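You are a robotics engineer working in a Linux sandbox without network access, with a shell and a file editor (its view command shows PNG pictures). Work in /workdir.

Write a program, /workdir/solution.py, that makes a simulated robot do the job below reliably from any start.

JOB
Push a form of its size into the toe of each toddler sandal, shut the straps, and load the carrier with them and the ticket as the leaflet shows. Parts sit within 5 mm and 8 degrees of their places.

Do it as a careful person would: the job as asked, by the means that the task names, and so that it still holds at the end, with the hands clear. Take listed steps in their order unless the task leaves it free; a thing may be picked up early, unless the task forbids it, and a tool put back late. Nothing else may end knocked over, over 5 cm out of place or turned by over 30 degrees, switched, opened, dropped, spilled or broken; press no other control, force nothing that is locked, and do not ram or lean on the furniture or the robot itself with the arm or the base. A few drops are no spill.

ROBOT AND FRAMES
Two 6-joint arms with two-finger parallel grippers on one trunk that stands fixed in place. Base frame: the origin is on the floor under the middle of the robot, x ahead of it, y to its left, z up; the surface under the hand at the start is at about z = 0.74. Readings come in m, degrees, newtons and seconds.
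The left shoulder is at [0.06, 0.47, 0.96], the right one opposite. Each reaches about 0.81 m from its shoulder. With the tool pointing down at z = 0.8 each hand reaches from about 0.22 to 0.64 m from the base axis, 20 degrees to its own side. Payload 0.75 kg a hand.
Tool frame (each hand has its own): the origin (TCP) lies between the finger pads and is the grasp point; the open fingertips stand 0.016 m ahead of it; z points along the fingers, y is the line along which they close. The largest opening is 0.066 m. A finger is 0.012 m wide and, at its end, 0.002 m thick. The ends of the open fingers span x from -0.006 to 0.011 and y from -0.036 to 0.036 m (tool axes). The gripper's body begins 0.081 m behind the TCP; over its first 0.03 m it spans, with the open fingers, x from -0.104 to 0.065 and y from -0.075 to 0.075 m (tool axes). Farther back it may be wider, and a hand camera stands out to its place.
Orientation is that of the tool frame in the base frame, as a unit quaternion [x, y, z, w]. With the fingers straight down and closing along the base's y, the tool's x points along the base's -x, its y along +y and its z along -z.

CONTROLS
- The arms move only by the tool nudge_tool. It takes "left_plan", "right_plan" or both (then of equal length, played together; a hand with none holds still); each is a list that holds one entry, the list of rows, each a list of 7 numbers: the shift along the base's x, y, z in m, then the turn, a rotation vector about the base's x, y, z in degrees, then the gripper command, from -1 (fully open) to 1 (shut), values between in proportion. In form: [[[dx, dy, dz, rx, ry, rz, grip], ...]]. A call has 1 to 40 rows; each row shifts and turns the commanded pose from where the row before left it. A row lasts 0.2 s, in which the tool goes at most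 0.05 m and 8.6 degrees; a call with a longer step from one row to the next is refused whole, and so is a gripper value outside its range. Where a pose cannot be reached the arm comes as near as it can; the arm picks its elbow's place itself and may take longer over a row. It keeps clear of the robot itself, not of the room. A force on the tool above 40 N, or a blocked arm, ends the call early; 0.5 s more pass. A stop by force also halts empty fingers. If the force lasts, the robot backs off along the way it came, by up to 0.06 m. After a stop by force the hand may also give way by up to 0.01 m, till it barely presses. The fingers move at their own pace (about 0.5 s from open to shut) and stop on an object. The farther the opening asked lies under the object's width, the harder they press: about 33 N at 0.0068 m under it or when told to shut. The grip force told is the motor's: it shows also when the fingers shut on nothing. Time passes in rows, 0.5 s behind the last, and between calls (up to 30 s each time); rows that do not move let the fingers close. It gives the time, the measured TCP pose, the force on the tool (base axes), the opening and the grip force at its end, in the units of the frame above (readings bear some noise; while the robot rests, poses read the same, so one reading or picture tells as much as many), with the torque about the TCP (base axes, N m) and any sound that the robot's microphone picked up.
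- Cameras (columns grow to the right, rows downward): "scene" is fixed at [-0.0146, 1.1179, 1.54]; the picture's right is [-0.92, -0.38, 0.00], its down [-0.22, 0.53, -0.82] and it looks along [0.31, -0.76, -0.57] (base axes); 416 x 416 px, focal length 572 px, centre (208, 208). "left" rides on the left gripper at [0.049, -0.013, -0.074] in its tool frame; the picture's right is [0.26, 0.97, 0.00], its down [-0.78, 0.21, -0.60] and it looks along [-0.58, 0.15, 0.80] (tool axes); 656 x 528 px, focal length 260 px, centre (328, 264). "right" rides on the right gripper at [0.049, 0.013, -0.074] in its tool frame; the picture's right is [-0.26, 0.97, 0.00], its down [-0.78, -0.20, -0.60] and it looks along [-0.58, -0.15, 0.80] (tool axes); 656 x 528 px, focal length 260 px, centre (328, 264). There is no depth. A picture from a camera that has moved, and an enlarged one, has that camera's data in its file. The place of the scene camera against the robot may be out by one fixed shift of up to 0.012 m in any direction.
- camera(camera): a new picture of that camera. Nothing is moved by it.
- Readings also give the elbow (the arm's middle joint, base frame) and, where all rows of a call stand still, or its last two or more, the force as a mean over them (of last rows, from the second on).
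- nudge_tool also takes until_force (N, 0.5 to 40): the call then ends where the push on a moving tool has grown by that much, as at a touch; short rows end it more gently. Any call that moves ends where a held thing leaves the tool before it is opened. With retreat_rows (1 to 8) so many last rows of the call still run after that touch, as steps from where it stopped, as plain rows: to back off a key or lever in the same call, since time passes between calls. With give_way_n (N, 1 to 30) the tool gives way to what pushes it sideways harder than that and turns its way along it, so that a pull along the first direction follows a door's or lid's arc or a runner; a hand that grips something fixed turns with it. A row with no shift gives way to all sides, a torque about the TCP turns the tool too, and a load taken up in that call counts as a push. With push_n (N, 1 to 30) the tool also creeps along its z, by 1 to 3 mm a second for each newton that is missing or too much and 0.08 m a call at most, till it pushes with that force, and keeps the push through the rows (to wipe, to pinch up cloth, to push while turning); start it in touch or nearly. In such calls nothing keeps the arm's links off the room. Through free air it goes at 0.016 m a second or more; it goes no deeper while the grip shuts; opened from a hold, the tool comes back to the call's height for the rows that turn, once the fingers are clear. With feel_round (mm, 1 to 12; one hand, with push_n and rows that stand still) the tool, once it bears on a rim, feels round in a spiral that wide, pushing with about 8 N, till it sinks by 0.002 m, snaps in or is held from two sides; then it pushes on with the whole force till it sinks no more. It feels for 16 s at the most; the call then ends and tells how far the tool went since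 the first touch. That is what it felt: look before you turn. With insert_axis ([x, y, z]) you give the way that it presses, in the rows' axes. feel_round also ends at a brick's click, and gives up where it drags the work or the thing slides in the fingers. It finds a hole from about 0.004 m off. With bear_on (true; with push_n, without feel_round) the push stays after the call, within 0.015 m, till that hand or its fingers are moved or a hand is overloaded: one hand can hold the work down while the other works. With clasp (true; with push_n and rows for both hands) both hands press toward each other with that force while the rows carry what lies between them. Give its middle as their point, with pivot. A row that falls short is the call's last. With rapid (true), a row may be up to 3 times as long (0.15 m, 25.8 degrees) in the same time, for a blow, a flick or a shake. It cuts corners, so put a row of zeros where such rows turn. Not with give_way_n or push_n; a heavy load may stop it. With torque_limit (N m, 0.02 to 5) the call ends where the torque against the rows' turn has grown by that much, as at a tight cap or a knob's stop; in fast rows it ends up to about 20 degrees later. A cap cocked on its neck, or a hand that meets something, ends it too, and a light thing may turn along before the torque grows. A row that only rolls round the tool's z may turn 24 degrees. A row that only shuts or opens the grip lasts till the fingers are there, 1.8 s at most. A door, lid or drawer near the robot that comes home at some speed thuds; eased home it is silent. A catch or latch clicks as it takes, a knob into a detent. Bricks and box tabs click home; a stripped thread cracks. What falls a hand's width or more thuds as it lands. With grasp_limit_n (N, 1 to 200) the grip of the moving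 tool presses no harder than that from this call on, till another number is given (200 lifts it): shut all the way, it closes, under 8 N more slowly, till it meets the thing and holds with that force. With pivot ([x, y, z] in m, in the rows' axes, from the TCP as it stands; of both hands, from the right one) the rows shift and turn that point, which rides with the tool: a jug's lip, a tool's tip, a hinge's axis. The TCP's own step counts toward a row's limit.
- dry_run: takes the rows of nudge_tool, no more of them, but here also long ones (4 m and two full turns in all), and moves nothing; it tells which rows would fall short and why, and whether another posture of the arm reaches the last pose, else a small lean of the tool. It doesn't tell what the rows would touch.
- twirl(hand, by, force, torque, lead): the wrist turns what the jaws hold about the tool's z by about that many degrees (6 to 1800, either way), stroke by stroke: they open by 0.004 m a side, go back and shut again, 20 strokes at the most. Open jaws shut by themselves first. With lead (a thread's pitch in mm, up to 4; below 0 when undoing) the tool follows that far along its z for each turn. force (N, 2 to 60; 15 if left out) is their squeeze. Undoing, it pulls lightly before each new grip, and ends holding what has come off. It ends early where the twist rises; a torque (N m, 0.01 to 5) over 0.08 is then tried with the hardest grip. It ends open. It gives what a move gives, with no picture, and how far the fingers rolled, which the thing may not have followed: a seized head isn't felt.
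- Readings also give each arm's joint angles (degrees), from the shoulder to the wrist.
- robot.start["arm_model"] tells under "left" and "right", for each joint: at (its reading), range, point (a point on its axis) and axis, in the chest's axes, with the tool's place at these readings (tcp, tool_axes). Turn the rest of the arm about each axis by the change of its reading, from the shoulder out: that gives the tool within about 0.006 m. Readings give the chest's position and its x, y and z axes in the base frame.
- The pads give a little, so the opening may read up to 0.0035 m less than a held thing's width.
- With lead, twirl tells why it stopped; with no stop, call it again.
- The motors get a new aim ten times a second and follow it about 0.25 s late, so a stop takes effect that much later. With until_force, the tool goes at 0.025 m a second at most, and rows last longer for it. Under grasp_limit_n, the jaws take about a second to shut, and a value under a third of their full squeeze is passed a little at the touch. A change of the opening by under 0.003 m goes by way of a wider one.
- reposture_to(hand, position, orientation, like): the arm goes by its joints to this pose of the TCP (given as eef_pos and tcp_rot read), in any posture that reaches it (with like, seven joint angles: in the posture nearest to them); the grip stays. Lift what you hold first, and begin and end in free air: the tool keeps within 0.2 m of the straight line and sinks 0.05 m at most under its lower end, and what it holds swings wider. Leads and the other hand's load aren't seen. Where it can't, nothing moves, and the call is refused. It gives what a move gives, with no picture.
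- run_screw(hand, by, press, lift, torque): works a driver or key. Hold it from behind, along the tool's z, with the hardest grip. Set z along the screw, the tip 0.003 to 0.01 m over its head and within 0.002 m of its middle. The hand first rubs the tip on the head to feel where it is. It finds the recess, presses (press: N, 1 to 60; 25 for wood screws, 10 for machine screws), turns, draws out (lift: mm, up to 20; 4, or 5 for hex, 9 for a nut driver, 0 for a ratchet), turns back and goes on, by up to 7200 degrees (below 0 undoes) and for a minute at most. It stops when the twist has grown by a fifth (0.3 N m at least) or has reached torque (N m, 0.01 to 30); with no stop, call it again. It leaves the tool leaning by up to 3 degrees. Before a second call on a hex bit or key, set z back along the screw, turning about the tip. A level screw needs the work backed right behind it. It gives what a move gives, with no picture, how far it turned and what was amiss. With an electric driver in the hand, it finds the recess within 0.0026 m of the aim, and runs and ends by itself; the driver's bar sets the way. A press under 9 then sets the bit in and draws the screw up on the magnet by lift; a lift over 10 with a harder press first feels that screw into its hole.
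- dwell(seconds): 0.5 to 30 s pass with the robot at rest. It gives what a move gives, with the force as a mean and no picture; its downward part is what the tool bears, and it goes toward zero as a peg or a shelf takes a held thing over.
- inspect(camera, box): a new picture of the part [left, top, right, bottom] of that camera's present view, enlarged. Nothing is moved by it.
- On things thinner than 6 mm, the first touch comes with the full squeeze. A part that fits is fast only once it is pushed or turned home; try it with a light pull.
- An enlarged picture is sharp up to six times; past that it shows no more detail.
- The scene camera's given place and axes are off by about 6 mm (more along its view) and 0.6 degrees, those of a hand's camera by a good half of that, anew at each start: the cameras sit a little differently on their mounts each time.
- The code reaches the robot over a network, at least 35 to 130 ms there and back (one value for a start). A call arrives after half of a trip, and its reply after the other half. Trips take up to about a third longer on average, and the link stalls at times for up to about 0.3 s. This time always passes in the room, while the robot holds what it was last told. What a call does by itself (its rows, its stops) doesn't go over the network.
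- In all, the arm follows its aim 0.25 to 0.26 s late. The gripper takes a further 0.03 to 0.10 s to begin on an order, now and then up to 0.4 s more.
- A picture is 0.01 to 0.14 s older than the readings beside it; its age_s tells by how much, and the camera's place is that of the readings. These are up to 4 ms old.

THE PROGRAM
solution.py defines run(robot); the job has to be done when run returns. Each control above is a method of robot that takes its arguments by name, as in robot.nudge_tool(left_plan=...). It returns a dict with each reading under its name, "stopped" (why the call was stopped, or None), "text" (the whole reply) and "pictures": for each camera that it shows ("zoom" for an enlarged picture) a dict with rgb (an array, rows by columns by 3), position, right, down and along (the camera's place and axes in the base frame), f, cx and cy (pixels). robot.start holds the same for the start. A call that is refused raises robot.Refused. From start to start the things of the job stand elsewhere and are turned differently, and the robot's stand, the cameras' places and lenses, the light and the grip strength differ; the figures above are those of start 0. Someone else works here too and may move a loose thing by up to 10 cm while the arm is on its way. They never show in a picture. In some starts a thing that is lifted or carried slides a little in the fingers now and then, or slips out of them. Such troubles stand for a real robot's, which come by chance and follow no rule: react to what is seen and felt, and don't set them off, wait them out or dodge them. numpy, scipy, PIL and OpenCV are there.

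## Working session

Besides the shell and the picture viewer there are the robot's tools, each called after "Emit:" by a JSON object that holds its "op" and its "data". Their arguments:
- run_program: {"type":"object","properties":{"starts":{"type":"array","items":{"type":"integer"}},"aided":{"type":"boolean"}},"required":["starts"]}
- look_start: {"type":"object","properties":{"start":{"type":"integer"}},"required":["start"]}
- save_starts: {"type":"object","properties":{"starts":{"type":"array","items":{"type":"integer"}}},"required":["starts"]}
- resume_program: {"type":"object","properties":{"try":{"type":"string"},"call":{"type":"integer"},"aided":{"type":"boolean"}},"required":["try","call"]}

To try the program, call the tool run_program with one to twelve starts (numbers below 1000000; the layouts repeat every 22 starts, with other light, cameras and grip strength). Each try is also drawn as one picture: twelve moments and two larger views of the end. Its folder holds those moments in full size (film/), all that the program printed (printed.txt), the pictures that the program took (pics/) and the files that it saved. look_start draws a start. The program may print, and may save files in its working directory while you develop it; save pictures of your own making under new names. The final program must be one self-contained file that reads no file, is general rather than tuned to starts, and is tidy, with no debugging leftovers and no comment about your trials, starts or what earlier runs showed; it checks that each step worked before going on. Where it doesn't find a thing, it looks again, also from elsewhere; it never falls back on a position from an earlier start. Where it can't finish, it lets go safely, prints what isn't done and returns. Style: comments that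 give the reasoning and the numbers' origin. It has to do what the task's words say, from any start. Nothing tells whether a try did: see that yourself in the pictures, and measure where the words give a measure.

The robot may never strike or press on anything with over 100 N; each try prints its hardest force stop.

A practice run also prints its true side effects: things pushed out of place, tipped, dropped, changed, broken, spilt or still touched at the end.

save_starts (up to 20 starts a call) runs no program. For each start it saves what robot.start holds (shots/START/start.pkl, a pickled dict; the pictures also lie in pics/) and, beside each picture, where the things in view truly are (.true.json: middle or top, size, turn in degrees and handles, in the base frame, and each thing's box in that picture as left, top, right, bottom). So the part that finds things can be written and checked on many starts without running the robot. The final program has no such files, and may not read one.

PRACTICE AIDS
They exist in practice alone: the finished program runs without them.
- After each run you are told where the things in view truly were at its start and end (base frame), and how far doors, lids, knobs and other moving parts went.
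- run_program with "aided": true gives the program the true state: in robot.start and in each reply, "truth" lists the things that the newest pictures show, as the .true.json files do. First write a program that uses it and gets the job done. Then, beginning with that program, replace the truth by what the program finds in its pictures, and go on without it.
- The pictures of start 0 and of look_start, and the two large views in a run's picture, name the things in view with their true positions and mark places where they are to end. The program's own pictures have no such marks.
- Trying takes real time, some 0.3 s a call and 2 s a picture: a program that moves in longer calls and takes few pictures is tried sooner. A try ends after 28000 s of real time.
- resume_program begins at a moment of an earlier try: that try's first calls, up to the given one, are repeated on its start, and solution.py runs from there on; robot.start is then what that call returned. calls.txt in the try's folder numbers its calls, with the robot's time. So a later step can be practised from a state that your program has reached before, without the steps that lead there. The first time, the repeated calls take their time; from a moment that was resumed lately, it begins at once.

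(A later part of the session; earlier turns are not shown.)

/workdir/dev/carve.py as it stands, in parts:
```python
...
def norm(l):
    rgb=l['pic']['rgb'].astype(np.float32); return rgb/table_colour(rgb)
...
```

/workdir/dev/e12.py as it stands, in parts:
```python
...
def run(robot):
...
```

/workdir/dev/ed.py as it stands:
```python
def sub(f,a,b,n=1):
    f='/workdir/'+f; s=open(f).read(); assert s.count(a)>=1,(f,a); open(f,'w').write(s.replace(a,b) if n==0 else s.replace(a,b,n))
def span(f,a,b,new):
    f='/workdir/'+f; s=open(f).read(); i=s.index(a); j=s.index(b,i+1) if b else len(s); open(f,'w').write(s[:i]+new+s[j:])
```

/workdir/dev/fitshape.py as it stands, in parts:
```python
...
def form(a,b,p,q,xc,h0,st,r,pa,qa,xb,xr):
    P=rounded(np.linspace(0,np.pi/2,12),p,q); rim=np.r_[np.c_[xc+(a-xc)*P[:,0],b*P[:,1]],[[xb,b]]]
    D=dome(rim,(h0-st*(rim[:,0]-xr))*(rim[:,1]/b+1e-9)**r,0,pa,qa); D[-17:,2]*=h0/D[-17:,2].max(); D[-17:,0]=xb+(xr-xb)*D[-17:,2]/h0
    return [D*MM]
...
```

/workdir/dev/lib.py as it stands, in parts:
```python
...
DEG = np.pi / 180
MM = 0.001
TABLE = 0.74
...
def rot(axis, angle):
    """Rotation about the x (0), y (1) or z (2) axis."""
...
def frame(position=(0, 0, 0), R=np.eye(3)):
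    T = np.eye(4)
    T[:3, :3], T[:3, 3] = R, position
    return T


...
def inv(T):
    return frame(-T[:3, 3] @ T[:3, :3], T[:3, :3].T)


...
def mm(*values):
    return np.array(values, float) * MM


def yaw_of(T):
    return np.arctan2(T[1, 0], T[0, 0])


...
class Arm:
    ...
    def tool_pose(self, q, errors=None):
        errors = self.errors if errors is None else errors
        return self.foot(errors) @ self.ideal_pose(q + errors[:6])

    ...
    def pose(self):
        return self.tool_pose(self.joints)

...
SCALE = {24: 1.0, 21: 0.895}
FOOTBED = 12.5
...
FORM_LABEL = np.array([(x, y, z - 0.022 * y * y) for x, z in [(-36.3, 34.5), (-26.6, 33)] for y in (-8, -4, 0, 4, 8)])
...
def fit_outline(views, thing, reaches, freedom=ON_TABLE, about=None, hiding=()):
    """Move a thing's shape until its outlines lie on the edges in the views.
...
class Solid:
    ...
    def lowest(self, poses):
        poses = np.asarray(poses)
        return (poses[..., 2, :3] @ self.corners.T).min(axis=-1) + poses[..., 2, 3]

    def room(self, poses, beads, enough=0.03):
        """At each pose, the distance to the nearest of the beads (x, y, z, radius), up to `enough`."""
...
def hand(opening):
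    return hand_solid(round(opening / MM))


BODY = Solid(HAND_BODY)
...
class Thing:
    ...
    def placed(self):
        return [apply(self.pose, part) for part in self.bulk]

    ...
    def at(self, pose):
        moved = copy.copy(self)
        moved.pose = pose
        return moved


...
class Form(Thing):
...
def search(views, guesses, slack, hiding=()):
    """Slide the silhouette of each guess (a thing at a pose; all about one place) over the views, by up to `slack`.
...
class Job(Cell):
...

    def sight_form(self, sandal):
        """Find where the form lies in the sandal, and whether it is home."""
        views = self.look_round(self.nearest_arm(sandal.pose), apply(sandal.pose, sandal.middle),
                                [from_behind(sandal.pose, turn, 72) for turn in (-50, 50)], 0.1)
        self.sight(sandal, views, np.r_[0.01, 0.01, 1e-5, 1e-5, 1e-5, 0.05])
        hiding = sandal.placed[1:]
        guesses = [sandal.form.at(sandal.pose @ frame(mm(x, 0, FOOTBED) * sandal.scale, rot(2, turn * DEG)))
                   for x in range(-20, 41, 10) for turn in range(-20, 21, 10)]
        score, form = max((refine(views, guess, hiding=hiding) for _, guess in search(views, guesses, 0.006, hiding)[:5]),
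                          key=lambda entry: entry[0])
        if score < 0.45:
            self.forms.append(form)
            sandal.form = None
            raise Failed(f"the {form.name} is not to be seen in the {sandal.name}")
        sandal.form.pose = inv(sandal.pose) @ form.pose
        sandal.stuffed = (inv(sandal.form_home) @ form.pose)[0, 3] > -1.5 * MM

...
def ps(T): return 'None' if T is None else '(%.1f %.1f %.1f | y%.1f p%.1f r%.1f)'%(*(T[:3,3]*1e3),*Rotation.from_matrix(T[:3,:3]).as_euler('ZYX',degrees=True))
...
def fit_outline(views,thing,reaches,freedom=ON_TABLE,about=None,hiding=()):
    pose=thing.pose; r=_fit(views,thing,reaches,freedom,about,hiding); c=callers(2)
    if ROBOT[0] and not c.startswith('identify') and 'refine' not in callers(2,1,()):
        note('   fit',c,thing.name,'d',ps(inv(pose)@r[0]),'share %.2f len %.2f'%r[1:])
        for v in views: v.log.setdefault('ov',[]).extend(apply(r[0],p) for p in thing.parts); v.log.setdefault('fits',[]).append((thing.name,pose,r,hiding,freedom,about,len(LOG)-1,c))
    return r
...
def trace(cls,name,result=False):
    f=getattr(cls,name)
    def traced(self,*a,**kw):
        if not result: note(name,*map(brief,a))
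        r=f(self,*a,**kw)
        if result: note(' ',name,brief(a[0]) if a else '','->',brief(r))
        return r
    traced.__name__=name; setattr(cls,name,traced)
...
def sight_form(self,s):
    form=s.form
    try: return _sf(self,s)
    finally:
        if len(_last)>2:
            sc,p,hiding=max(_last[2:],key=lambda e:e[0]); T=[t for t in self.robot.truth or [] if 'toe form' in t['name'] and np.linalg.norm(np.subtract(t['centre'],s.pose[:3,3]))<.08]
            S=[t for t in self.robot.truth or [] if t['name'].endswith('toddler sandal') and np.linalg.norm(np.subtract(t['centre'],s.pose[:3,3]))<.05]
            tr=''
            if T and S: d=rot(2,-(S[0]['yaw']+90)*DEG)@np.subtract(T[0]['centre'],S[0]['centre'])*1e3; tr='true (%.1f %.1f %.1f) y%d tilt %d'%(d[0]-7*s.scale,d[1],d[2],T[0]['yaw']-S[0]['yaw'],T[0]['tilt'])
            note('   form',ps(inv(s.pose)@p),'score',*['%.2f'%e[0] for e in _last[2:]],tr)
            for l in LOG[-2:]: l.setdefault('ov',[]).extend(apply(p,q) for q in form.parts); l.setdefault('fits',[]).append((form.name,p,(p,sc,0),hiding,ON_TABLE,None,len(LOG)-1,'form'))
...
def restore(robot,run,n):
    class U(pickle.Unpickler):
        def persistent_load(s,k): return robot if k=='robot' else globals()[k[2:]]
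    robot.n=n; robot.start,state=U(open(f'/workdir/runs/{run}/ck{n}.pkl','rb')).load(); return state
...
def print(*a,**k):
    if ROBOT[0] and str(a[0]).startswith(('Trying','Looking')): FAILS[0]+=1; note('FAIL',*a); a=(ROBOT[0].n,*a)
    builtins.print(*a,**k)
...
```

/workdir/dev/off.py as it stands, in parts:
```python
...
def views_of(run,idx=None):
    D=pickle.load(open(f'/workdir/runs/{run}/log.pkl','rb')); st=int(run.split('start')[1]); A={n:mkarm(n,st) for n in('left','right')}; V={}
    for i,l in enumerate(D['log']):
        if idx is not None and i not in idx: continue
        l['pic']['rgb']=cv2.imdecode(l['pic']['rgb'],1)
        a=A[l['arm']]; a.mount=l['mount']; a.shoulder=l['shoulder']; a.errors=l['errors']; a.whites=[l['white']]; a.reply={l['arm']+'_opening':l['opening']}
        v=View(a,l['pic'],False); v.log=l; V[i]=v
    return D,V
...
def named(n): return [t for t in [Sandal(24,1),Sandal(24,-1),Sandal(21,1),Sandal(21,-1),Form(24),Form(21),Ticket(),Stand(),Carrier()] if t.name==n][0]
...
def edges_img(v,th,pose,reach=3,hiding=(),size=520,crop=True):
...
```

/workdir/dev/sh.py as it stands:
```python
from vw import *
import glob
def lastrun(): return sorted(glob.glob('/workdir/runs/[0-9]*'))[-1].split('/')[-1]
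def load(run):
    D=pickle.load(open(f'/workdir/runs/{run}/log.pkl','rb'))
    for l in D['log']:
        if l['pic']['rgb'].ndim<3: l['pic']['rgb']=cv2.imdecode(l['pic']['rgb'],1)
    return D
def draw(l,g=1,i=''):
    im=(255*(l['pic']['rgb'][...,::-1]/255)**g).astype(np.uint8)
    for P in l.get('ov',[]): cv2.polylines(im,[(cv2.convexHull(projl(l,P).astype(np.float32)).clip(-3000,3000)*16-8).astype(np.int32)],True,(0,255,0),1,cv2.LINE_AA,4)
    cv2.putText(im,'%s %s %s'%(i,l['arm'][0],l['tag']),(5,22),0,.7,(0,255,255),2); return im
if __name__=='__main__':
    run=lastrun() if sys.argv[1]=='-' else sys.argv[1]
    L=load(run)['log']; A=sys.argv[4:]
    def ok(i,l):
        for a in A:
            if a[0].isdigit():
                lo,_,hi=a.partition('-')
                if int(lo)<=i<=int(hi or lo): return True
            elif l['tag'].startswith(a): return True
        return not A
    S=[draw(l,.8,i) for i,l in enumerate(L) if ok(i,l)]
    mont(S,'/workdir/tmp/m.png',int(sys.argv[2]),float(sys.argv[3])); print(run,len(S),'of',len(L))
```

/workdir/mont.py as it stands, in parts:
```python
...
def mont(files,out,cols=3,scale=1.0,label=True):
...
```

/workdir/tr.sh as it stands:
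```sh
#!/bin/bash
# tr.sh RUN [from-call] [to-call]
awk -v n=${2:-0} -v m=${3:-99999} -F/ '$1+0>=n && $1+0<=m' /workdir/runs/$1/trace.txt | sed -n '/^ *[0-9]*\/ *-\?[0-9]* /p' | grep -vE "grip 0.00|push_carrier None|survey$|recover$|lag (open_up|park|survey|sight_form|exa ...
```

```bash
cd /workdir; cat > dev/ws.py <<'E'
import glob,re,sys,collections
S=collections.defaultdict(list)
for f in sorted(glob.glob('/workdir/runs/%s_*/trace.txt'%sys.argv[1])):
    L=open(f).read().split('\n'); run=f.split('/')[-2]
    for i,l in enumerate(L):
        m=re.search(r' pick (\w+) form (\d+) \((\S+) (\S+) (\S+) \| y(\S+) p(\S+)',l)
        if not m: continue
        op=None; out='ok'; n=0
        for k in L[i+1:]:
            if ' grip ' in k:
                n+=1
                if op is None: op=float(k.split()[-1])
            if 'left the tool' in k or 'not between' in k: out='LIFT' if n<2 else 'LOST'; break
            if 'FAIL' in k or ' pick ' in k[:16] or 'CHECKPOINT' in k: break
        if op: S[('firm' if float(m[5])<15.5 else 'wedge',m[2],'T' if abs(float(m[6]))<90 else '-',int(float(m[7])))].append(('%.1f'%(op*1e3) if out=='ok' else '%s:%.1f@%s'%(out,op*1e3,run.replace('_start','/'))))
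for k in sorted(S): print(k,' '.join(S[k]))
E
python3 dev/ws.py '04[0-69]'; ./tr.sh 049_start10 105 118;  ./tr.sh 049_start10 238 250; ./tr.sh 049_start10 283 296
```

```text
('firm', '21', '-', 5) 45.8
('firm', '21', '-', 20) 45.7 45.7 44.7 45.8 45.5 45.8 46.2 46.0 45.6 45.6 45.5
('firm', '24', '-', 15) 50.9 51.1
('firm', '24', '-', 20) 51.3 51.0 50.0 51.2 51.1 50.6 51.1 50.7 50.6 50.9 51.0 50.9 51.1
('firm', '24', 'T', 20) 51.1 51.3 51.3 51.2
('wedge', '21', '-', 0) LIFT:42.7@043/50 LIFT:44.1@043/50 LIFT:43.3@043/50 LIFT:43.8@043/50 LIFT:44.8@043/50 LIFT:42.7@043/50 LIFT:43.9@043/50 LIFT:43.0@043/50 LIFT:44.2@043/53 LOST:44.9@043/53 LIFT:45.2@043/53 LIFT:44.5@043/53 LIFT:42.5@049/17 LIFT:43.5@049/17 LIFT:43.4@049/17 LIFT:43.4@049/17
('wedge', '21', '-', 12) 43.6 LOST:43.6@044/50 43.8 43.5 44.5 LOST:44.2@044/50 LOST:44.1@044/53 44.3 LIFT:43.9@044/53
('wedge', '21', '-', 15) 44.3 44.2 LOST:42.4@045/50 44.1 42.0
('wedge', '21', '-', 19) LIFT:41.6@045/0 LIFT:43.2@045/0 LIFT:41.8@045/0 LIFT:42.1@045/0 LIFT:42.5@045/0 LIFT:41.7@045/0 40.6 LIFT:41.2@045/50 LIFT:42.2@045/50
('wedge', '21', '-', 20) 45.8 46.2 44.3 45.7 45.4 44.0 46.5 46.1 46.2 45.5 LOST:46.4@041/7 44.0 LOST:42.8@043/50 41.8 44.2 42.1 41.5 LOST:41.8@043/50 LOST:44.3@043/50 LOST:44.1@043/50 42.6 LOST:41.3@043/50 LOST:44.2@043/53 43.3 43.1 42.5 43.6 45.1 43.7 42.8 45.3 LOST:44.5@043/53 LOST:43.8@043/53 42.5 42.2 43.9 LOST:44.0@044/50 LOST:44.5@044/53 43.1 43.7 43.0 LOST:44.2@044/53 44.5 LOST:44.6@045/0 45.5 40.9 44.3 LOST:43.8@045/0 LOST:43.7@045/0 LOST:44.5@045/0 43.7 LIFT:43.7@045/0 44.4 LOST:45.9@045/0 44.3 42.2 44.6 45.8 43.3 45.0 LIFT:43.8@045/0 45.0 LOST:45.8@045/0 LOST:41.6@045/0 45.1 44.5 LOST:45.3@045/0 LOST:43.6@045/0 LIFT:44.9@045/0 LIFT:44.1@045/0 LIFT:44.0@045/0 44.3 LOST:45.7@045/0 LIFT:44.3@045/0 LOST:44.6@045/0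 LOST:42.2@045/0 LOST:45.2@045/0 44.1 44.7 43.0 44.6 44.1 44.9 45.7 41.2 44.3 44.8 44.0 LOST:43.8@045/0 LIFT:42.9@045/0 LOST:42.6@045/0 44.0 45.4 LOST:40.7@045/0 44.2 43.2 45.1 41.9 43.2 LIFT:37.9@045/0 42.8 45.4 40.5 LOST:44.4@045/0 43.5 LOST:43.5@045/0 LOST:42.0@045/0 LOST:44.0@045/0 LIFT:42.5@045/0 LOST:43.1@045/0 LOST:40.4@045/50 43.4 LOST:42.5@045/50 43.5 44.0 43.8 43.2 43.9 44.9 42.2 43.2 44.2 43.7 42.3 44.3 43.4
('wedge', '21', '-', 25) 42.3
('wedge', '21', '-', 30) 43.1 44.5 43.3 44.3 42.6 43.7 43.1 44.3 44.5 44.9 44.0 42.9 43.7 45.1 42.4
('wedge', '21', '-', 35) 42.5 42.2 43.2 44.7 43.7 45.1
('wedge', '21', '-', 42) LOST:43.8@044/53 42.3 43.9 42.5
('wedge', '21', 'T', -20) LIFT:43.8@045/0 41.5 41.8
('wedge', '21', 'T', -15) 44.0
('wedge', '21', 'T', 0) LOST:44.6@043/2 LIFT:43.9@043/2 LIFT:43.8@043/2 LIFT:43.6@043/2 LIFT:43.8@043/2 LIFT:42.8@043/2 LIFT:43.9@043/2 LIFT:42.6@043/2 LIFT:43.3@043/2 LOST:44.1@043/50 LIFT:45.7@043/53 LIFT:44.0@043/53 LOST:46.0@043/53 LOST:45.6@043/53 LIFT:44.5@043/55 LOST:44.9@043/55 LIFT:41.0@043/55 LOST:45.8@043/55 LOST:44.5@043/55 LIFT:44.3@043/55 LIFT:44.2@043/55 LIFT:44.0@043/55 LIFT:44.1@043/55
('wedge', '21', 'T', 15) 44.8
('wedge', '21', 'T', 20) LOST:43.7@040/0 LIFT:43.5@041/2 43.9 44.7 44.0 44.2 43.8 44.6 42.5 43.8 45.6
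('wedge', '24', '-', -15) 48.7
('wedge', '24', '-', 0) 50.1 LOST:50.0@042/0 LOST:49.7@043/45 LOST:50.2@043/45 LIFT:47.6@043/45 LOST:51.1@043/45 LIFT:47.8@043/45 LIFT:51.2@043/45 LIFT:49.9@043/57 LIFT:49.4@043/57 LIFT:49.8@043/7 LOST:52.0@043/7
('wedge', '24', '-', 10) 48.2
('wedge', '24', '-', 12) LOST:47.9@044/0 48.6 49.2 LOST:48.6@044/0 47.6 48.5
('wedge', '24', '-', 15) 48.9 48.7 48.5
('wedge', '24', '-', 19) LIFT:46.3@045/50 LIFT:47.1@045/50 LIFT:47.1@045/50 LIFT:47.5@045/50 LIFT:46.9@045/50 LIFT:46.3@045/53 LIFT:45.6@045/53 LIFT:47.0@045/53 LIFT:45.9@045/53 LIFT:47.4@045/53 LIFT:47.7@045/53 LIFT:47.1@045/53 LIFT:46.0@045/53
('wedge', '24', '-', 20) LOST:49.9@040/0 LOST:50.2@040/0 49.5 LOST:51.0@041/2 51.1 50.1 51.1 51.0 51.2 51.2 50.1 50.8 LOST:50.5@041/7 LOST:50.6@042/0 49.4 49.7 50.0 47.0 48.7 LOST:49.7@043/0 LIFT:48.6@043/0 48.8 47.6 48.6 49.3 48.1 48.1 49.1 50.5 48.5 47.1 49.3 49.7 48.8 47.8 49.0 LOST:49.0@043/45 48.3 47.0 LOST:48.4@043/45 49.3 47.7 46.8 LOST:49.7@043/57 49.1 48.1 47.8 49.4 49.4 49.0 47.0 49.1 49.7 LOST:48.5@043/57 LOST:47.7@043/57 49.1 50.1 LOST:48.8@043/7 50.8 47.8 LOST:48.5@045/50 49.7 LOST:51.7@045/50 49.5 45.2 LOST:49.9@045/50 LOST:48.1@045/50 LOST:49.5@045/50 LOST:47.4@045/50 LIFT:48.9@045/50 LIFT:47.0@045/50 LOST:48.6@045/50 LOST:51.3@045/50 49.1 LOST:47.0@045/50 49.0 48.9 49.9 47.3 LOST:49.2@045/50 LIFT:47.7@045/50 49.6 50.0 LOST:45.8@045/50 LOST:50.2@045/50 48.3 50.5 LOST:45.7@045/50 48.9 LOST:49.3@045/50 48.7 47.5 48.3 LIFT:47.9@045/50 LOST:50.3@045/50 LOST:49.7@045/50 45.5 LIFT:49.4@045/50 49.4 47.1 LOST:49.8@045/50 49.6 50.3 LOST:51.4@045/50 LOST:46.1@045/50 48.8 LOST:48.3@045/50 48.1 LOST:48.9@045/50 LOST:47.3@045/50 LOST:49.4@045/50 LIFT:45.7@045/50 48.7 50.6 51.1 45.8 49.1 49.9 47.1 49.1 LOST:48.2@045/53 48.4 LOST:49.5@045/53 51.2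 46.6 49.2 49.7 47.3 50.1 LOST:48.7@045/53 48.7 LOST:51.4@045/53 48.8 46.1 49.0 49.9 47.4 49.6 LIFT:47.5@045/53 49.8 51.4 LOST:45.4@045/53 LOST:49.5@045/53 49.0 49.6 47.5 48.6 LIFT:48.2@045/53 LOST:49.5@045/53 LOST:51.7@045/53 49.6 44.9 49.4 49.7 LOST:47.6@045/53 49.3 LOST:48.6@045/53 49.3 LIFT:48.2@045/53 49.0 51.1 LOST:46.3@045/53 49.0 LOST:50.1@045/53 48.1 LOST:49.2@045/53 47.6 49.7 LOST:51.4@045/53 LOST:46.8@045/53 50.3 45.5 LOST:48.7@045/53 LOST:50.2@045/53 LOST:46.9@045/53 LOST:49.0@045/53 LIFT:48.3@045/53 48.2 49.5 46.8 49.3 50.5 LIFT:0.1@049/10 50.3 LOST:47.7@049/12 48.1 49.2 48.5 48.3 48.8 49.1 50.1 49.1 49.5 49.0 47.7 LOST:49.3@049/57 49.1
('wedge', '24', '-', 25) 48.0 48.8 48.4 49.3
('wedge', '24', '-', 30) 49.4 LOST:49.6@046/53
('wedge', '24', '-', 35) 50.1 49.9 49.0 49.6 49.4 48.5 47.9
('wedge', '24', '-', 40) 50.0 47.8 48.0 47.2
('wedge', '24', 'T', 0) LOST:49.5@043/0 LOST:49.5@043/0 LIFT:48.9@043/0 LOST:50.0@043/0 LOST:49.3@043/0 LIFT:49.0@043/0 LIFT:51.2@043/0 LOST:50.1@043/0 LIFT:49.7@043/0 LOST:49.9@043/45 LOST:50.0@043/45 LOST:48.4@043/45 50.6 LIFT:48.5@043/57 LIFT:48.5@043/57 LOST:49.8@043/57 LIFT:48.2@043/57 LIFT:50.3@043/57 LIFT:50.5@043/7 LOST:51.2@043/7 LOST:50.2@043/7 LOST:50.1@043/7 50.7 LOST:50.8@043/7 LOST:50.1@043/7
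('wedge', '24', 'T', 15) LOST:48.1@049/10 49.1
('wedge', '24', 'T', 20) 49.9 LIFT:49.2@041/6 LOST:50.3@041/7 50.7 50.6 49.6 50.1 LOST:47.9@043/7 LOST:49.8@049/10 48.8
 108/ 29 sight examine sandal 24 L d (1.2 -0.6 2.2 y0.8 p0.4 r0.8) score 1.37 1.37
 108/ 29 strap 96 [97.0]
 108/ 29 off (1.3 -0.5 2.2 y0.9 p0.4 r0.8)
 108/ 29 ## put a form into the sandal 24 L
 108/ 29 insert_form sandal 24 L
 108/ 29 pick left form 24 (-6.0 0 19.8 y0 p20.0 r180.0)
 110/ 30 sight pick form 24 d (-0.3 0.6 0 y0) score 1.53 1.53
 114/ 30 grip 0.0498
 115/ 30 grip 0.0498
 115/ 30 put_down left (391.5 57.1 747.6 y-0.4 p-21.7 r0.0)
 115/ 30 carry 21 [16 16 17 18 19 19] cpu 0.1
 116/ 30 STOP stopped in row 14 (left hand): the held thing left the tool; the commanded pose is now the measured one
 116/ 30 FAIL Trying to put a form into the sandal 24 L: the left arm was stopped: stopped in row 14 (left hand): the held thing left the tool; the co
 117/ 30 grip 0.0239
 239/ 55 sight examine sandal 24 R d (0.6 0.1 2.1 y1.3 p0.2 r-0.3) score 1.42 1.42
 239/ 55 strap 86 [93.3]
 239/ 55 off (0.6 0.2 2.1 y1.3 p0.2 r-0.3)
 239/ 55 ## put a form into the sandal 24 R
 239/ 55 insert_form sandal 24 R
 239/ 55 pick left form 24 (-2.0 0 19.8 y180.0 p20.0 r180.0)
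 242/ 56 sight pick form 24 d (-24.2 -4.9 0 y0.0) score -0.01 1.40
 249/ 56 FAIL Trying to put a form into the sandal 24 R: the form 24 is not between the fingers.
 284/ 68 ## put a form into the sandal 24 R
 284/ 68 insert_form sandal 24 R
 284/ 68 pick left form 24 (-7.6 0 19.5 y0 p15.0 r180.0)
 287/ 69 sight pick form 24 d (-0.3 -1.0 0 y-0.1) score 1.54 1.54
 292/ 69 grip 0.0481
 293/ 69 grip 0.0481
 293/ 69 put_down left (393.1 227.2 747.6 y-0.3 p-21.7 r0.0)
 293/ 69 carry 65 [15 14 14 14 14 14 14 14 14 14 14 14 14 13 16 18 19] cpu 0.2
 295/ 69 STOP stopped in row 22 (left hand): the held thing left the tool; the commanded pose is now the measured one
 295/ 69 FAIL Trying to put a form into the sandal 24 R: the left arm was stopped: stopped in row 22 (left hand): the held thing left the tool; the co
 296/ 69 grip 0.0307
```

```bash
cd /workdir/dev; export OMP_NUM_THREADS=1; cat > /tmp/a.py <<'E'
import sys; sys.path.insert(0,'/workdir/dev')
from off import *
D=pickle.load(open('/workdir/runs/049_start45/log.pkl','rb'))
for l in D['lags']:
    if 249<=l['n']<=252:
        print(l['n'],l['tag'],'want',(l['path'][-1]/DEG).round(1),'miss',((l['q']-l['path'][-1])/DEG).round(2),'slack',l['slack'].round(1),'stick',(l['stick']/DEG).round(2))
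        if len(l['path'])>1: print((np.diff(l['path'][-12:],axis=0)/DEG).round(2).T)
import glob
for f in sorted(glob.glob('/workdir/runs/049*/log.pkl')):
    L=pickle.load(open(f,'rb'))['lags']; out=[]
    for i,l in enumerate(L):
        if len(l['path'])==1 and (i+1==len(L) or len(L[i+1]['path'])>1) and np.linalg.norm(l['d'][:3])>.0025: out.append('%d %s %s'%(l['n'],l['tag'],(l['d'][:3]*1e3).round(1)))
    print(f.split('/')[-2],sum(len(l['path'])==1 for l in L),out)
E
python3 /tmp/a.py; python3 sh.py 049_start10 1 0.8 56; cp ../tmp/m.png ../tmp/m1.png;  python3 sh.py 049_start12 3 0.7 102 103 111; cd ..; ./tr.sh 049_start45 640 700 | grep -v "fit track"; ./tr.sh 049_start1 555 565; ./tr.sh 049_start57 70 80
```

```text
249 push_carrier<insert_form want [ 19.6  51.3  52.9  31.4  66.5 -81.7] miss [ 0.07  0.02 -0.05  0.25  0.13 -0.04] slack [ 1.  1.  1.  1. -1. -1.] stick [0.15 0.49 0.39 0.11 0.25 0.2 ]
[[ 0.4   0.4   0.4   0.4   0.4   0.26  0.13 -0.    0.    0.    0.  ]
 [ 1.58  1.57  1.53  1.5   1.48  1.04  0.63  0.    0.55  0.62  0.69]
 [-1.72 -1.72 -1.77 -1.81 -1.79 -1.02 -0.28 -0.    1.    0.87  0.75]
 [ 0.6   0.59  0.57  0.55  0.55  0.4   0.26  0.    0.28  0.29  0.31]
 [-0.13 -0.12 -0.04  0.01  0.01 -0.2  -0.4   0.   -1.35 -1.3  -1.25]
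 [-1.63 -1.62 -1.56 -1.51 -1.5  -1.11 -0.73  0.   -0.82 -0.8  -0.79]]
250 push_carrier<insert_form want [ 19.7  59.4  54.9  34.2  57.9 -87.8] miss [-0.05  0.11 -1.26  0.09  0.92  0.57] slack [-0.2  1.  -1.   1.  -1.  -1. ] stick [0.15 0.49 0.39 0.11 0.24 0.2 ]
[[ 0.    0.    0.    0.    0.    0.    0.    0.    0.  ]
 [ 0.76  0.81  0.71  0.75  0.78  0.98  1.02  0.8   0.82]
 [ 0.5   0.41  0.27  0.2   0.14  0.09 -0.01 -0.06 -0.11]
 [ 0.3   0.31  0.26  0.26  0.27  0.32  0.32  0.24  0.24]
 [-1.09 -1.04 -0.84 -0.81 -0.78 -0.9  -0.86 -0.62 -0.59]
 [-0.71 -0.7  -0.57 -0.56 -0.55 -0.65 -0.63 -0.46 -0.45]]
251 move<push_carrier want [ 19.7  59.4  54.9  34.2  57.9 -87.8] miss [-0.06 -0.09 -0.84  0.23  0.52  0.39] slack [ 0.8 -0.8  0.8 -0.8 -0.8 -0.8] stick [0.15 0.48 0.39 0.11 0.24 0.2 ]
252 move<push_carrier want [ 19.7  59.4  54.9  34.2  57.9 -87.8] miss [-0.04 -0.27 -0.48  0.25  0.2   0.55] slack [ 0.8  0.8  0.8 -0.8 -0.8 -0.8] stick [0.15 0.49 0.39 0.11 0.24 0.2 ]
049_start1 61 ['210 push_carrier<insert_form [ 3.5 -4.9  2.2]', '411 move<shut_strap [ 0.3 -2.1  2.9]']
049_start10 41 ['694 push_carrier<restore_carrier [ 2.2 -2.6 -1.7]']
049_start12 52 ['575 move<pick [0.3 0.7 2.5]']
049_start15 57 ['193 push_carrier<insert_form [ 1.6  3.6 -0.1]']
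049_start17 38 ['290 move<shut_strap [0.6 0.5 2.6]']
049_start20 53 ['198 push_carrier<insert_form [ 0.8 -4.  -0.8]']
049_start3 42 []
049_start45 77 ['252 move<push_carrier [2.6 1.3 5.8]', '402 push_carrier<insert_form [ 5.1 -6.   0.8]']
049_start5 20 []
049_start57 46 ['261 push_carrier<insert_form [ 2.4 -4.3 -0.4]']
049_start10 1 of 135
049_start12 3 of 126
 642/103 grip 0.0531
 643/103 grip 0.0531
 644/104 fit sight_held<load_ticket ticket d (0.5 -1.2 1.5 y-0.4 p0.1 r-0.5) share 1.00 len 0.27
 644/104 slot_in right ticket holder
 644/104 carry 46 [26 26 26 26 50 49 48 46 45 44 40 36] cpu 0.1
 647/104 grip 0.0531
 648/105 fit sight_held<slot_in ticket d (0.2 0 0 y0.2 p-0.3 r0.1) share 1.00 len 0.27
 648/105 fit slot_in<load_ticket ticket holder d (0.7 -1.5 0 y0.0) share 0.24 len 0.13
 654/105 lag slot_in<load_ticket [ 1.2 1.8 -0.3] [ 0.4 -0.7 -0.1] op 0.0531
 654/105 grip 0.0531
 655/106 fit sight_held<slot_in ticket d (-1.2 0.1 0.1 y-0.4 p1.2 r0.1) share 0.99 len 0.15
 656/106 lag slot_in<load_ticket [ 0.2 -1.3 -0.9] [-0.3 0.1 0.1] op 0.0531
 664/108 sight examine_ticket ticket d (2.4 -0.3 3.2 y-1.3 p-2.7 r-0.7) score 0.73 0.70
 664/108 FAIL Trying to put the ticket into its holder: the ticket is not where it was.
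 695/120 ## put the ticket into its holder
 695/120 load_ticket
 695/120 FAIL Trying to put the ticket into its holder: the ticket is not to be seen.
 559/ 88 sight examine sandal 21 R d (-0.6 -0.8 2.5 y0.2 p-0.1 r-0.1) score 1.24 1.24
 559/ 88 strap 0 [0]
 559/ 88 off (1.0 -0.1 2.5 y0.7 p-0.1 r-0.1)
 559/ 88 ## put the ticket into its holder
 559/ 88 load_ticket
 559/ 88 FAIL Trying to put the ticket into its holder: the ticket is not to be seen.
 72/ 24 sight pick sandal 24 L d (17.6 -13.6 0 y-0.7.0) score 0.95 1.42
 77/ 24 grip 0
 79/ 24 FAIL Trying to seat the sandal 24 L: the sandal 24 L is not between the fingers.
```

View /workdir/tmp/m1.png

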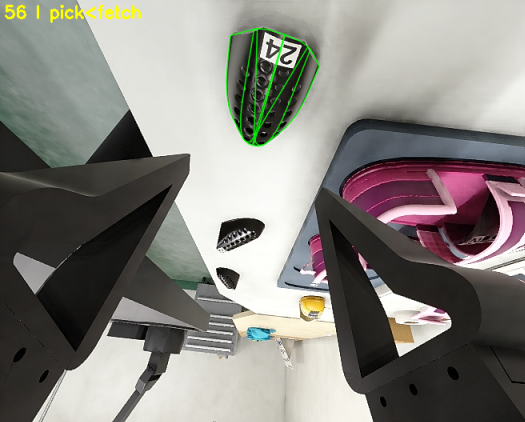

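View /workdir/tmp/m.png

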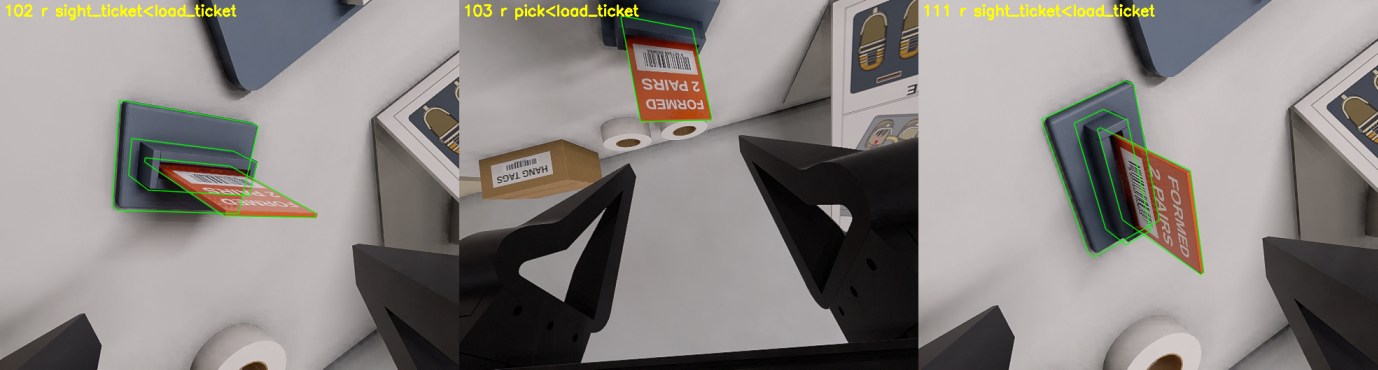

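```bash
cd /workdir/dev; export OMP_NUM_THREADS=1; python3 sh.py 049_start45 4 0.6 107 108 109-114; cd ..; ./tr.sh 049_start45 664 712 | grep "fit track" | head; cat > dev/ck.py <<'E'
from off import *
import lib
class Dummy: pass
def ck(run,n):
    r=Dummy(); return restore(r,run,n)[0]
E
cat > /tmp/a.py <<'E'
import sys; sys.path.insert(0,'/workdir/dev')
from ck import *
j=ck('049_start45',245); a=j.arms[1]
D=pickle.load(open('/workdir/runs/049_start45/log.pkl','rb'))
l=[l for l in D['lags'] if l['n']==250][0]; T=a.tool_pose(l['path'][-1]); print(ps(T), (hand(.066).lowest(T)-TABLE)*1e3,(BODY.lowest(T)-TABLE)*1e3)
for t in j.things: print(t.name,ps(t.pose),'%.1f'%(1e3*hand(.066).room(T,t.beads,.05)))
E
python3 /tmp/a.py
```

```text
049_start45 8 of 139
 679/114 fit track_carrier<survey carrier d (0.3 -1.8 0 y-0.1) share 0.81 len 1.76
 679/114 fit track_carrier<survey carrier d (-1.0 -0.9 0 y-0.1) share 0.56 len 1.69
 710/126 fit track_carrier<survey carrier d (-0.9 -4.4 0 y-0.1) share 0.46 len 1.72
 710/126 fit track_carrier<survey carrier d (-4.6 2.3 0 y-0.6) share 0.42 len 1.46
 710/126 fit track_carrier<survey carrier d (-5.1 2.7 0 y-0.7) share 0.41 len 1.48
 710/126 fit track_carrier<survey carrier d (-3.9 -0.9 0 y3.0 p0.0 r0) share 0.09 len 0.74
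(594.0 -176.1 762.8 | y-86.1 p30.0 r-176.5) 3.171129108762827 36.52572395183506
carrier (586.2 56.9 740.0 | y2.2 p-0.0 r-0.0) 11.2
ticket stand (736.7 -290.8 740.0 | y6.9 p-0.0 r0.0) 50.0
sandal 24 L (569.1 212.8 747.0 | y2.6 p-0.0 r-0.0) 50.0
sandal 24 R (574.3 101.5 747.0 | y2.0 p-0.0 r-0.0) 50.0
sandal 21 L (632.4 -308.3 740.0 | y81.7 p0.0 r0.0) 1.4
sandal 21 R (369.9 374.5 740.0 | y-21.0 p-0.0 r0.0) 50.0
form 24 (405.4 185.8 740.0 | y-3.1 p0.0 r-0.0) 50.0
form 21 (401.2 -164.4 740.0 | y176.8 p-0.0 r-0.0) 50.0
form 21 (346.4 64.3 740.0 | y-24.5 p0.0 r0.0) 50.0
```

View /workdir/tmp/m.png

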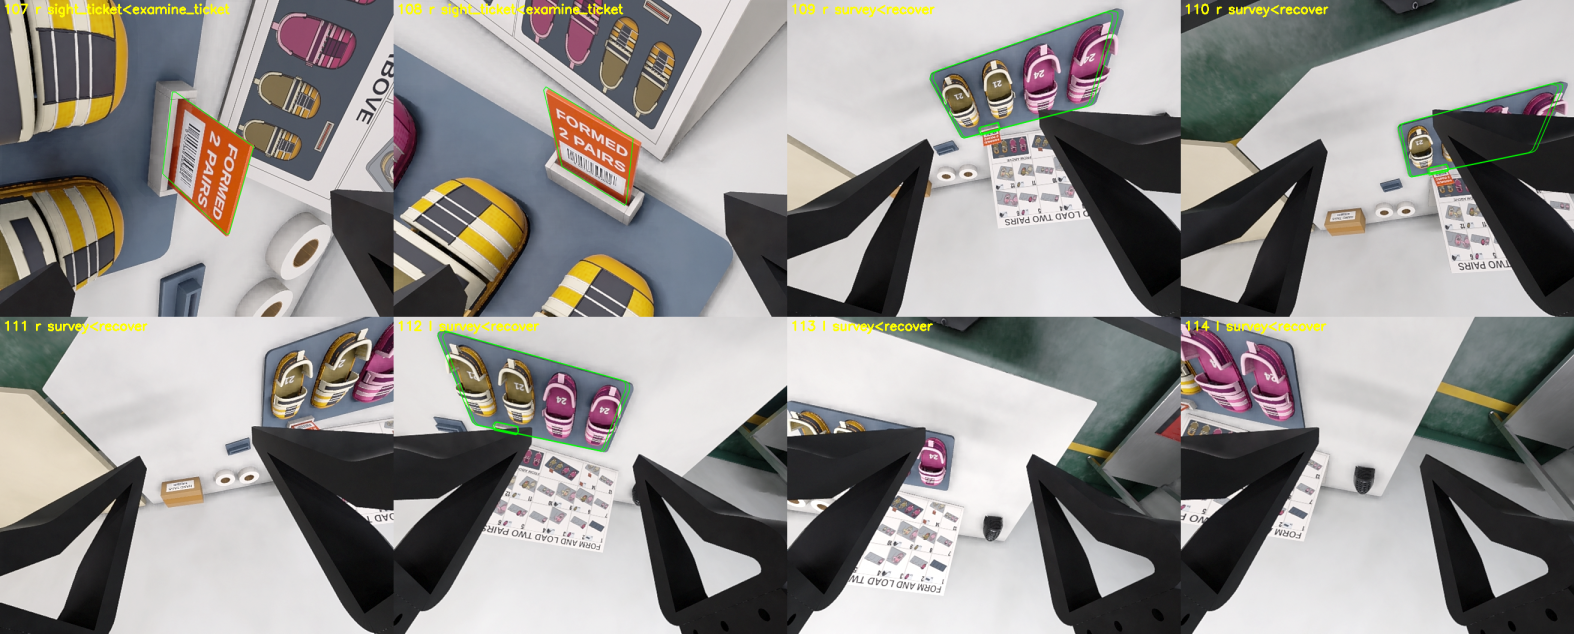

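```bash
cd /workdir/dev; export OMP_NUM_THREADS=1; sed -n 1,94p ../src/p5_fit.py; cat > fd.py <<'E'
# dataset of sight_form pairs
from off import *
S=[]
for f in sorted(glob.glob('/workdir/runs/%s_*/log.pkl'%sys.argv[1])):
    run=f.split('/')[-2]; L=pickle.load(open(f,'rb'))['log']
    idx=[i for i,l in enumerate(L) if l['tag'].startswith('sight_form') and l['truth']]
    if not idx: continue
    D,V=views_of(run,idx)
    for a,b in zip(idx[::2],idx[1::2]):
        F=[f for f in V[b].log.get('fits',[]) if f[0].startswith('sandal')]
        if not F or b!=a+1: continue
        s=named(F[0][0]).at(F[0][2][0]); tr=V[b].log['truth']
        T=[t for t in tr if 'toe form' in t['name'] and np.linalg.norm(np.subtract(t['centre'],s.pose[:3,3]))<.08]
        Q=[t for t in tr if t['name'].endswith('toddler sandal') and np.linalg.norm(np.subtract(t['centre'],s.pose[:3,3]))<.05]
        if len(T)!=1 or not Q: continue
        d=rot(2,-(Q[0]['yaw']+90)*DEG)@np.subtract(T[0]['centre'],Q[0]['centre'])*1e3
        vs=[V[a],V[b]]
        for v in vs: v.log={'pic':v.log['pic']}; v.arm=None
        S.append((run,a,s.name,s.pose,vs,(d[0]-7*s.scale,d[1],(T[0]['yaw']-Q[0]['yaw']+180)%360-180,T[0]['tilt'])))
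pickle.dump(S,open('/workdir/tmp/forms.pkl','wb')); print(len(S))
E
python3 fd.py '04[69]'; ls -la ../tmp/forms.pkl
```

```text
# ---------------------------------------------------------------- fitting outlines

def hull_of(view, points):
    return cv2.convexHull(view.project(points).astype(np.float32))[:, 0]


def covered(view, parts, grow=0):
    """Mask of the pixels that convex parts (given in the table's frame) cover."""
    mask = np.zeros(view.size[::-1], np.uint8)
    for part in parts:
        hull = np.round(hull_of(view, part).clip(-2e4, 2e4) - 0.5).astype(np.int32)
        cv2.fillConvexPoly(mask, hull, 1)
        if grow:
            cv2.polylines(mask, [hull], True, 1, 2 * grow)
    return mask


def lookup(mask, pixels, beyond=1):
    """The mask's values at the pixels, and `beyond` outside the picture."""
    at = np.floor(pixels).astype(int)
    inside = np.all((at >= 0) & (at < mask.shape[::-1]), axis=1)
    values = np.full(len(at), beyond, mask.dtype)
    values[inside] = mask[at[inside, 1], at[inside, 0]]
    return values


def finger_mask(view):
    pieces = [apply(view.tool, finger[k:k + 8]) for finger in finger_parts(view.opening) for k in range(0, 20, 4)]
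    return covered(view, pieces, grow=int(view.focal / 80))


def outline(view, parts, spacing):
    """Points on the silhouette of a union of convex parts, their pixels and the outward normals."""
    points, normals = [], []
    for part in parts:
        pixels = view.project(part).astype(np.float32)
        corners = cv2.convexHull(pixels, returnPoints=False)[:, 0]
        following = np.roll(corners, -1)
        sides = pixels[following] - pixels[corners]
        ends = np.r_[0, np.cumsum(np.linalg.norm(sides, axis=1).clip(max=1000))]     # sides may run far out of the picture
        at = np.arange(spacing / 2, ends[-1], spacing)
        k = np.searchsorted(ends, at) - 1
        share = ((at - ends[k]) / (ends[k + 1] - ends[k]))[:, None]
        points.append((1 - share) * part[corners[k]] + share * part[following[k]])
        normals.append(unit(sides[k])[:, ::-1] * (1, -1))
    points, normals = np.vstack(points), np.vstack(normals)
    pixels = view.project(points)
    free = lookup(covered(view, parts), pixels + 3 * normals) == 0
    return points[free], pixels[free], normals[free]


ON_TABLE = np.array([0.03, 0.03, 1e-5, 1e-5, 1e-5, 0.5])


def fit_outline(views, thing, reaches, freedom=ON_TABLE, about=None, hiding=()):
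    """Move a thing's shape until its outlines lie on the edges in the views.

    reaches: how far (mm) to search in each round.
    freedom: how far the thing may be off along and round the axes of the frame `about` (by default its own, set level).
    hiding: convex parts of other things that may cover it.
    Returns the pose, the share of the visible outline that fits, and that outline's length.
    """
    pose, about = thing.pose, levelled(thing.pose) if about is None else about
    masks = [view.fingers | covered(view, hiding, grow=int(view.focal / 100)) for view in views]
    x = np.zeros(6)
    for reach in reaches:
        motion = about @ small_motion(x) @ inv(about)
        rows, visible = [], 0
        for (view, mask), (parts, colours) in itertools.product(zip(views, masks), thing.outlines):
            placed = [apply(motion @ pose, part) for part in parts]
            pixel = np.linalg.norm(view.pose[:3, 3] - (motion @ pose)[:3, 3]) / view.focal
            points, pixels, normals = outline(view, placed, max(2 * MM / pixel, 2))
            seen = lookup(mask, pixels) == 0
            if not seen.any():
                continue
            visible += seen.sum()
            points, pixels, normals = points[seen], pixels[seen], normals[seen]
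            offsets, found = find_edges(view, pixels, normals, max(reach * MM / pixel, 1.5), *colours)
            # An edge and the camera span a plane, in which the shape's point should lie.
            edges = (pixels + offsets[:, None] * normals - view.centre)[found] / view.focal
            planes = unit(np.c_[normals[found], -np.sum(edges * normals[found], axis=1)]) @ view.pose[:3, :3].T
            noise = np.hypot(0.4 * MM, 0.4 * pixel)       # the shapes' error, and the edges'
            rows.append(np.c_[apply(inv(motion @ about), points[found]), planes @ about[:3, :3],
                              planes @ (view.pose[:3, 3] - about[:3, 3]), np.full(len(planes), noise)])
        rows = np.vstack(rows + [np.zeros((0, 8))])
        if len(rows) < 8:
            return pose, 0.0, 0.0
        points, planes, levels, noise = rows[:, :3], rows[:, 3:6], rows[:, 6], rows[:, 7]
        for _ in range(5):
            turned = points @ exp_rot(x[3:]).T
            misfit = np.sum((turned + x[:3]) * planes, axis=1) - levels
            # Neighbouring points err alike, so that about ten of them count as one.
61
-rw-r--r-- 1 agent agent 676249438 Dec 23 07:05 ../tmp/forms.pkl
```

```bash
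cd /workdir/dev; export OMP_NUM_THREADS=1; cat > fe.py <<'E'
from off import *
S=pickle.load(open('/workdir/tmp/forms.pkl','rb'))
class Label(Thing):
    name, colours = "label", (is_pale, is_glossy_black)
    def __init__(s,size): s.parts=[FORM_LABEL*SCALE[size]*MM]
E=[]
for run,a,name,pose,views,tr in S:
    s=named(name).at(pose); hiding=s.placed[1:]; lab=Label(s.size); form=Form(s.size)
    g=[lab.at(s.pose@frame(mm(12,0,FOOTBED)*s.scale,rot(2,t*DEG))@frame(mm(31,0,0)*s.scale)@frame(mm(-31,0,0)*s.scale)) for t in range(-24,25,6)]
    r=search(views,g,0.04,hiding); sc,l=r[0]
    A=fit_outline(views,l,(3,2,1),hiding=hiding)
    B=fit_outline(views,form.at(A[0]),(5,3,2),hiding=hiding)
    row=[]
    for p in l.pose,A[0],B[0]:
        d=inv(s.pose)@p; row+=[d[0,3]*1e3-tr[0],d[1,3]*1e3-tr[1],yaw_of(d)/DEG-tr[2]]
    E.append((tr[0]>25,*row))
    if abs(row[8])>3 or abs(row[6])>2 or sc<.3: print(run[:3],run[9:],a,name[7:],'true %5.1f %4.1f %3d'%tr[:3],'| sc %.2f shA %.2f shB %.2f'%(sc,A[1],B[1]),'| %4.1f %4.1f %5.1f'*3%tuple(row))
E=np.array(E)
for h in 0,1: e=E[E[:,0]==h,1:]; print(len(e),'med',np.median(e,0).round(1),'sd',(1.48*np.median(np.abs(e-np.median(e,0)),0)).round(1),'max',np.abs(e).max(0).round(1))
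E
time python3 fe.py
```

```text
049 1 68 21 L true  35.7  0.0  -2 | sc 0.67 shA 0.00 shB 0.00 | -42.4 -32.4  20.0| -42.4 -32.4  20.0| -42.4 -32.4  20.0
049 10 102 21 L true  35.9 -3.5   3 | sc 0.70 shA 0.00 shB 0.00 | -39.9  5.7  15.0| -39.9  5.7  15.0| -39.9  5.7  15.0
049 12 36 24 L true  40.2 -1.6  -3 | sc 0.81 shA 0.47 shB 0.59 |  0.8  9.8  21.0|  2.2  3.2   5.9|  1.2 -1.9  -3.4
049 12 62 21 L true -10.1 -5.5   0 | sc 0.59 shA 0.00 shB 0.30 | -0.5 -3.7  18.0| -0.5 -3.7  18.0|  0.5 -2.5  14.5
049 12 64 21 L true  35.7 -3.1   9 | sc 0.77 shA 0.71 shB 0.62 | -1.9  3.2   9.0|  1.5  0.7   1.2|  1.1  2.4   4.6
049 12 86 21 R true  33.8 -1.9  -8 | sc 0.74 shA 0.00 shB 0.03 | -36.2  5.8  26.0| -36.2  5.8  26.0| -35.2  2.7  29.2
049 12 88 21 R true  33.9 -1.6  -8 | sc 0.59 shA 0.00 shB 0.04 | -39.2  5.0  26.0| -39.2  5.0  26.0| -41.7  4.5  31.6
049 15 56 21 L true  35.7 -1.7   4 | sc 0.73 shA 0.00 shB 0.00 | -38.8  4.5  14.0| -38.8  4.5  14.0| -38.8  4.5  14.0
049 15 73 21 R true  -4.3  5.0  -5 | sc 0.61 shA 0.31 shB 0.24 |  2.4  9.2  23.0|  1.8  8.9  18.7|  0.2  7.4  17.3
049 17 28 24 L true -12.1 -3.9   1 | sc 0.68 shA 0.00 shB 0.00 |  4.1 -32.3  17.0|  4.1 -32.3  17.0|  4.1 -32.3  17.0
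049 17 30 24 L true  38.0  0.4   0 | sc 0.71 shA 0.00 shB 0.00 | -40.5  1.8  18.0| -40.5  1.8  18.0| -40.5  1.8  18.0
049 20 62 21 L true  35.7 -2.2  -2 | sc 0.71 shA 0.00 shB 0.00 | -41.8 -30.1  20.0| -41.8 -30.1  20.0| -41.8 -30.1  20.0
049 3 33 24 L true  41.0 -2.4  -7 | sc 0.69 shA 0.00 shB 0.03 | -38.4  3.2  25.0| -38.4  3.2  25.0| -37.3  2.6  28.5
049 45 29 24 L true  40.0 -1.5  -1 | sc 0.73 shA 0.48 shB 0.38 |  1.5  8.3  19.0|  4.4  7.7  13.6|  4.2  5.5  10.0
049 45 63 24 R true  39.0 -0.8   3 | sc 0.79 shA 0.53 shB 0.51 |  0.9  7.1  15.0|  3.0  5.0   8.5|  2.8 -0.2  -0.2
049 45 96 21 R true  36.8  1.2   3 | sc 0.74 shA 0.00 shB 0.00 | -40.1  0.5  15.0| -40.1  0.5  15.0| -40.1  0.5  15.0
049 5 48 24 L true  40.3 -0.1   0 | sc 0.69 shA 0.00 shB 0.03 | -43.3  1.7  18.0| -43.3  1.7  18.0| -44.0 -0.9  25.9
049 57 48 24 L true  40.0 -0.8  -2 | sc 0.74 shA 0.44 shB 0.40 |  0.6  8.9  20.0|  3.9  3.6   7.1|  3.7  3.6   7.3
049 57 88 21 L true  36.6 -3.5   5 | sc 0.69 shA 0.00 shB 0.00 | -38.0  6.2  13.0| -38.0  6.2  13.0| -38.0  6.2  13.0
30 med [ 0.8  8.  18.   0.2  1.5  4.9  0.3  0.1  0.1] sd [0.8 1.6 3.  0.6 2.  6.2 0.5 0.3 0.5] max [ 4.8 32.3 24.   4.1 32.3 21.8  4.1 32.3 17.3]
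31 med [ 0.1  6.3 18.   1.5  3.6 10.7  0.9  0.1  2.1] sd [1.5 2.7 3.  2.1 3.3 7.1 1.3 1.7 6.8] max [43.3 32.4 26.  43.3 32.4 26.  44.  32.4 31.6]
real	0m10.687s
user	0m10.028s
sys	0m0.743s
```

```bash
cd /workdir/dev; export OMP_NUM_THREADS=1; python3 - <<'E'
from ed import *
sub('dev/fe.py',"frame(mm(12,0,FOOTBED)*s.scale,rot(2,t*DEG))@frame(mm(31,0,0)*s.scale)@frame(mm(-31,0,0)*s.scale))","frame(mm(-19,0,FOOTBED)*s.scale,rot(2,t*DEG))@frame(mm(31,0,0)*s.scale))")
sub('dev/fe.py',"abs(row[8])>3","abs(row[8])>2.5")
E
python3 fe.py
```

```text
049 1 68 21 L true  35.7  0.0  -2 | sc 0.46 shA 0.86 shB 0.55 |  0.7  1.3   2.0|  2.1 -0.1  -0.6|  1.5  1.6   2.7
049 1 85 21 R true  34.7  1.0   2 | sc 0.60 shA 0.82 shB 0.69 |  0.6 -0.5  -2.0|  1.8  0.0  -0.9|  1.4 -1.1  -3.0
049 12 36 24 L true  40.2 -1.6  -3 | sc 0.44 shA 0.47 shB 0.56 |  0.3 -1.7  -3.0|  1.5 -0.4  -0.5|  1.2 -1.9  -3.4
049 12 64 21 L true  35.7 -3.1   9 | sc 0.36 shA 0.65 shB 0.60 |  0.3  1.3   3.0|  1.6  0.6   1.1|  1.1  2.3   4.5
049 17 28 24 L true -12.1 -3.9   1 | sc 0.47 shA 0.47 shB 0.53 |  0.1 -2.6  -1.0|  0.2 -2.1   0.4|  0.3 -0.7   2.8
049 17 45 24 R true  40.0 -1.2   4 | sc 0.57 shA 0.67 shB 0.59 |  0.5 -2.7  -4.0|  1.9 -1.0  -1.3|  0.9 -1.7  -2.5
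049 20 62 21 L true  35.7 -2.2  -2 | sc 0.45 shA 0.85 shB 0.32 |  0.5  1.2   2.0|  1.6  0.2  -0.1|  1.5 -1.3  -2.9
049 45 63 24 R true  39.0 -0.8   3 | sc 0.49 shA 0.58 shB 0.49 |  2.0 -1.7  -3.0|  3.2 -1.2  -2.0|  2.9 -0.6  -0.9
049 45 96 21 R true  36.8  1.2   3 | sc 0.50 shA 0.82 shB 0.62 | -0.3 -1.6  -3.0|  1.2 -0.1  -0.3|  1.1 -2.3  -4.6
049 57 88 21 L true  36.6 -3.5   5 | sc 0.38 shA 0.73 shB 0.65 |  0.3  0.3   1.0|  1.6  0.4   1.3|  0.9  1.4   3.4
30 med [ 0.2  0.4 -0.   0.2 -0.   0.1  0.3  0.1  0.1] sd [0.5 1.6 3.  0.5 0.4 0.6 0.5 0.3 0.4] max [1.1 2.6 4.  1.1 2.5 4.2 1.1 1.2 2.8]
31 med [ 0.4 -0.5 -0.   1.8 -0.1 -0.3  1.  -0.1 -0.1] sd [0.2 1.3 3.  0.4 0.8 1.4 0.5 0.7 1.5] max [2.  2.7 5.  3.2 2.5 4.6 2.9 2.3 4.6]
```

```bash
cd /workdir/dev; export OMP_NUM_THREADS=1; cat > fe2.py <<'E'
from off import *
S=pickle.load(open('/workdir/tmp/forms.pkl','rb'))
class Label(Thing):
    name, colours = "label", (is_pale, is_glossy_black)
    def __init__(s,size): s.parts=[FORM_LABEL*SCALE[size]*MM]
I=[]
for k in (4,5,20,21,32,33,44,45):
    run,a,name,pose,views,tr=S[k]
    s=named(name).at(pose); hiding=s.placed[1:]; lab=Label(s.size)
    g=[lab.at(s.pose@frame(mm(-19,0,FOOTBED)*s.scale,rot(2,t*DEG))@frame(mm(31,0,0)*s.scale)) for t in range(-24,25,6)]
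    l=search(views,g,0.04,hiding)[0][1]; A=fit_outline(views,l,(3,2,1),hiding=hiding)
    I.append(edges_img(views[k%2],l,A[0],2,hiding,300))
mont(I,'/workdir/tmp/m.png',4,1)
E
python3 fe2.py
```

```text
(no output)
```

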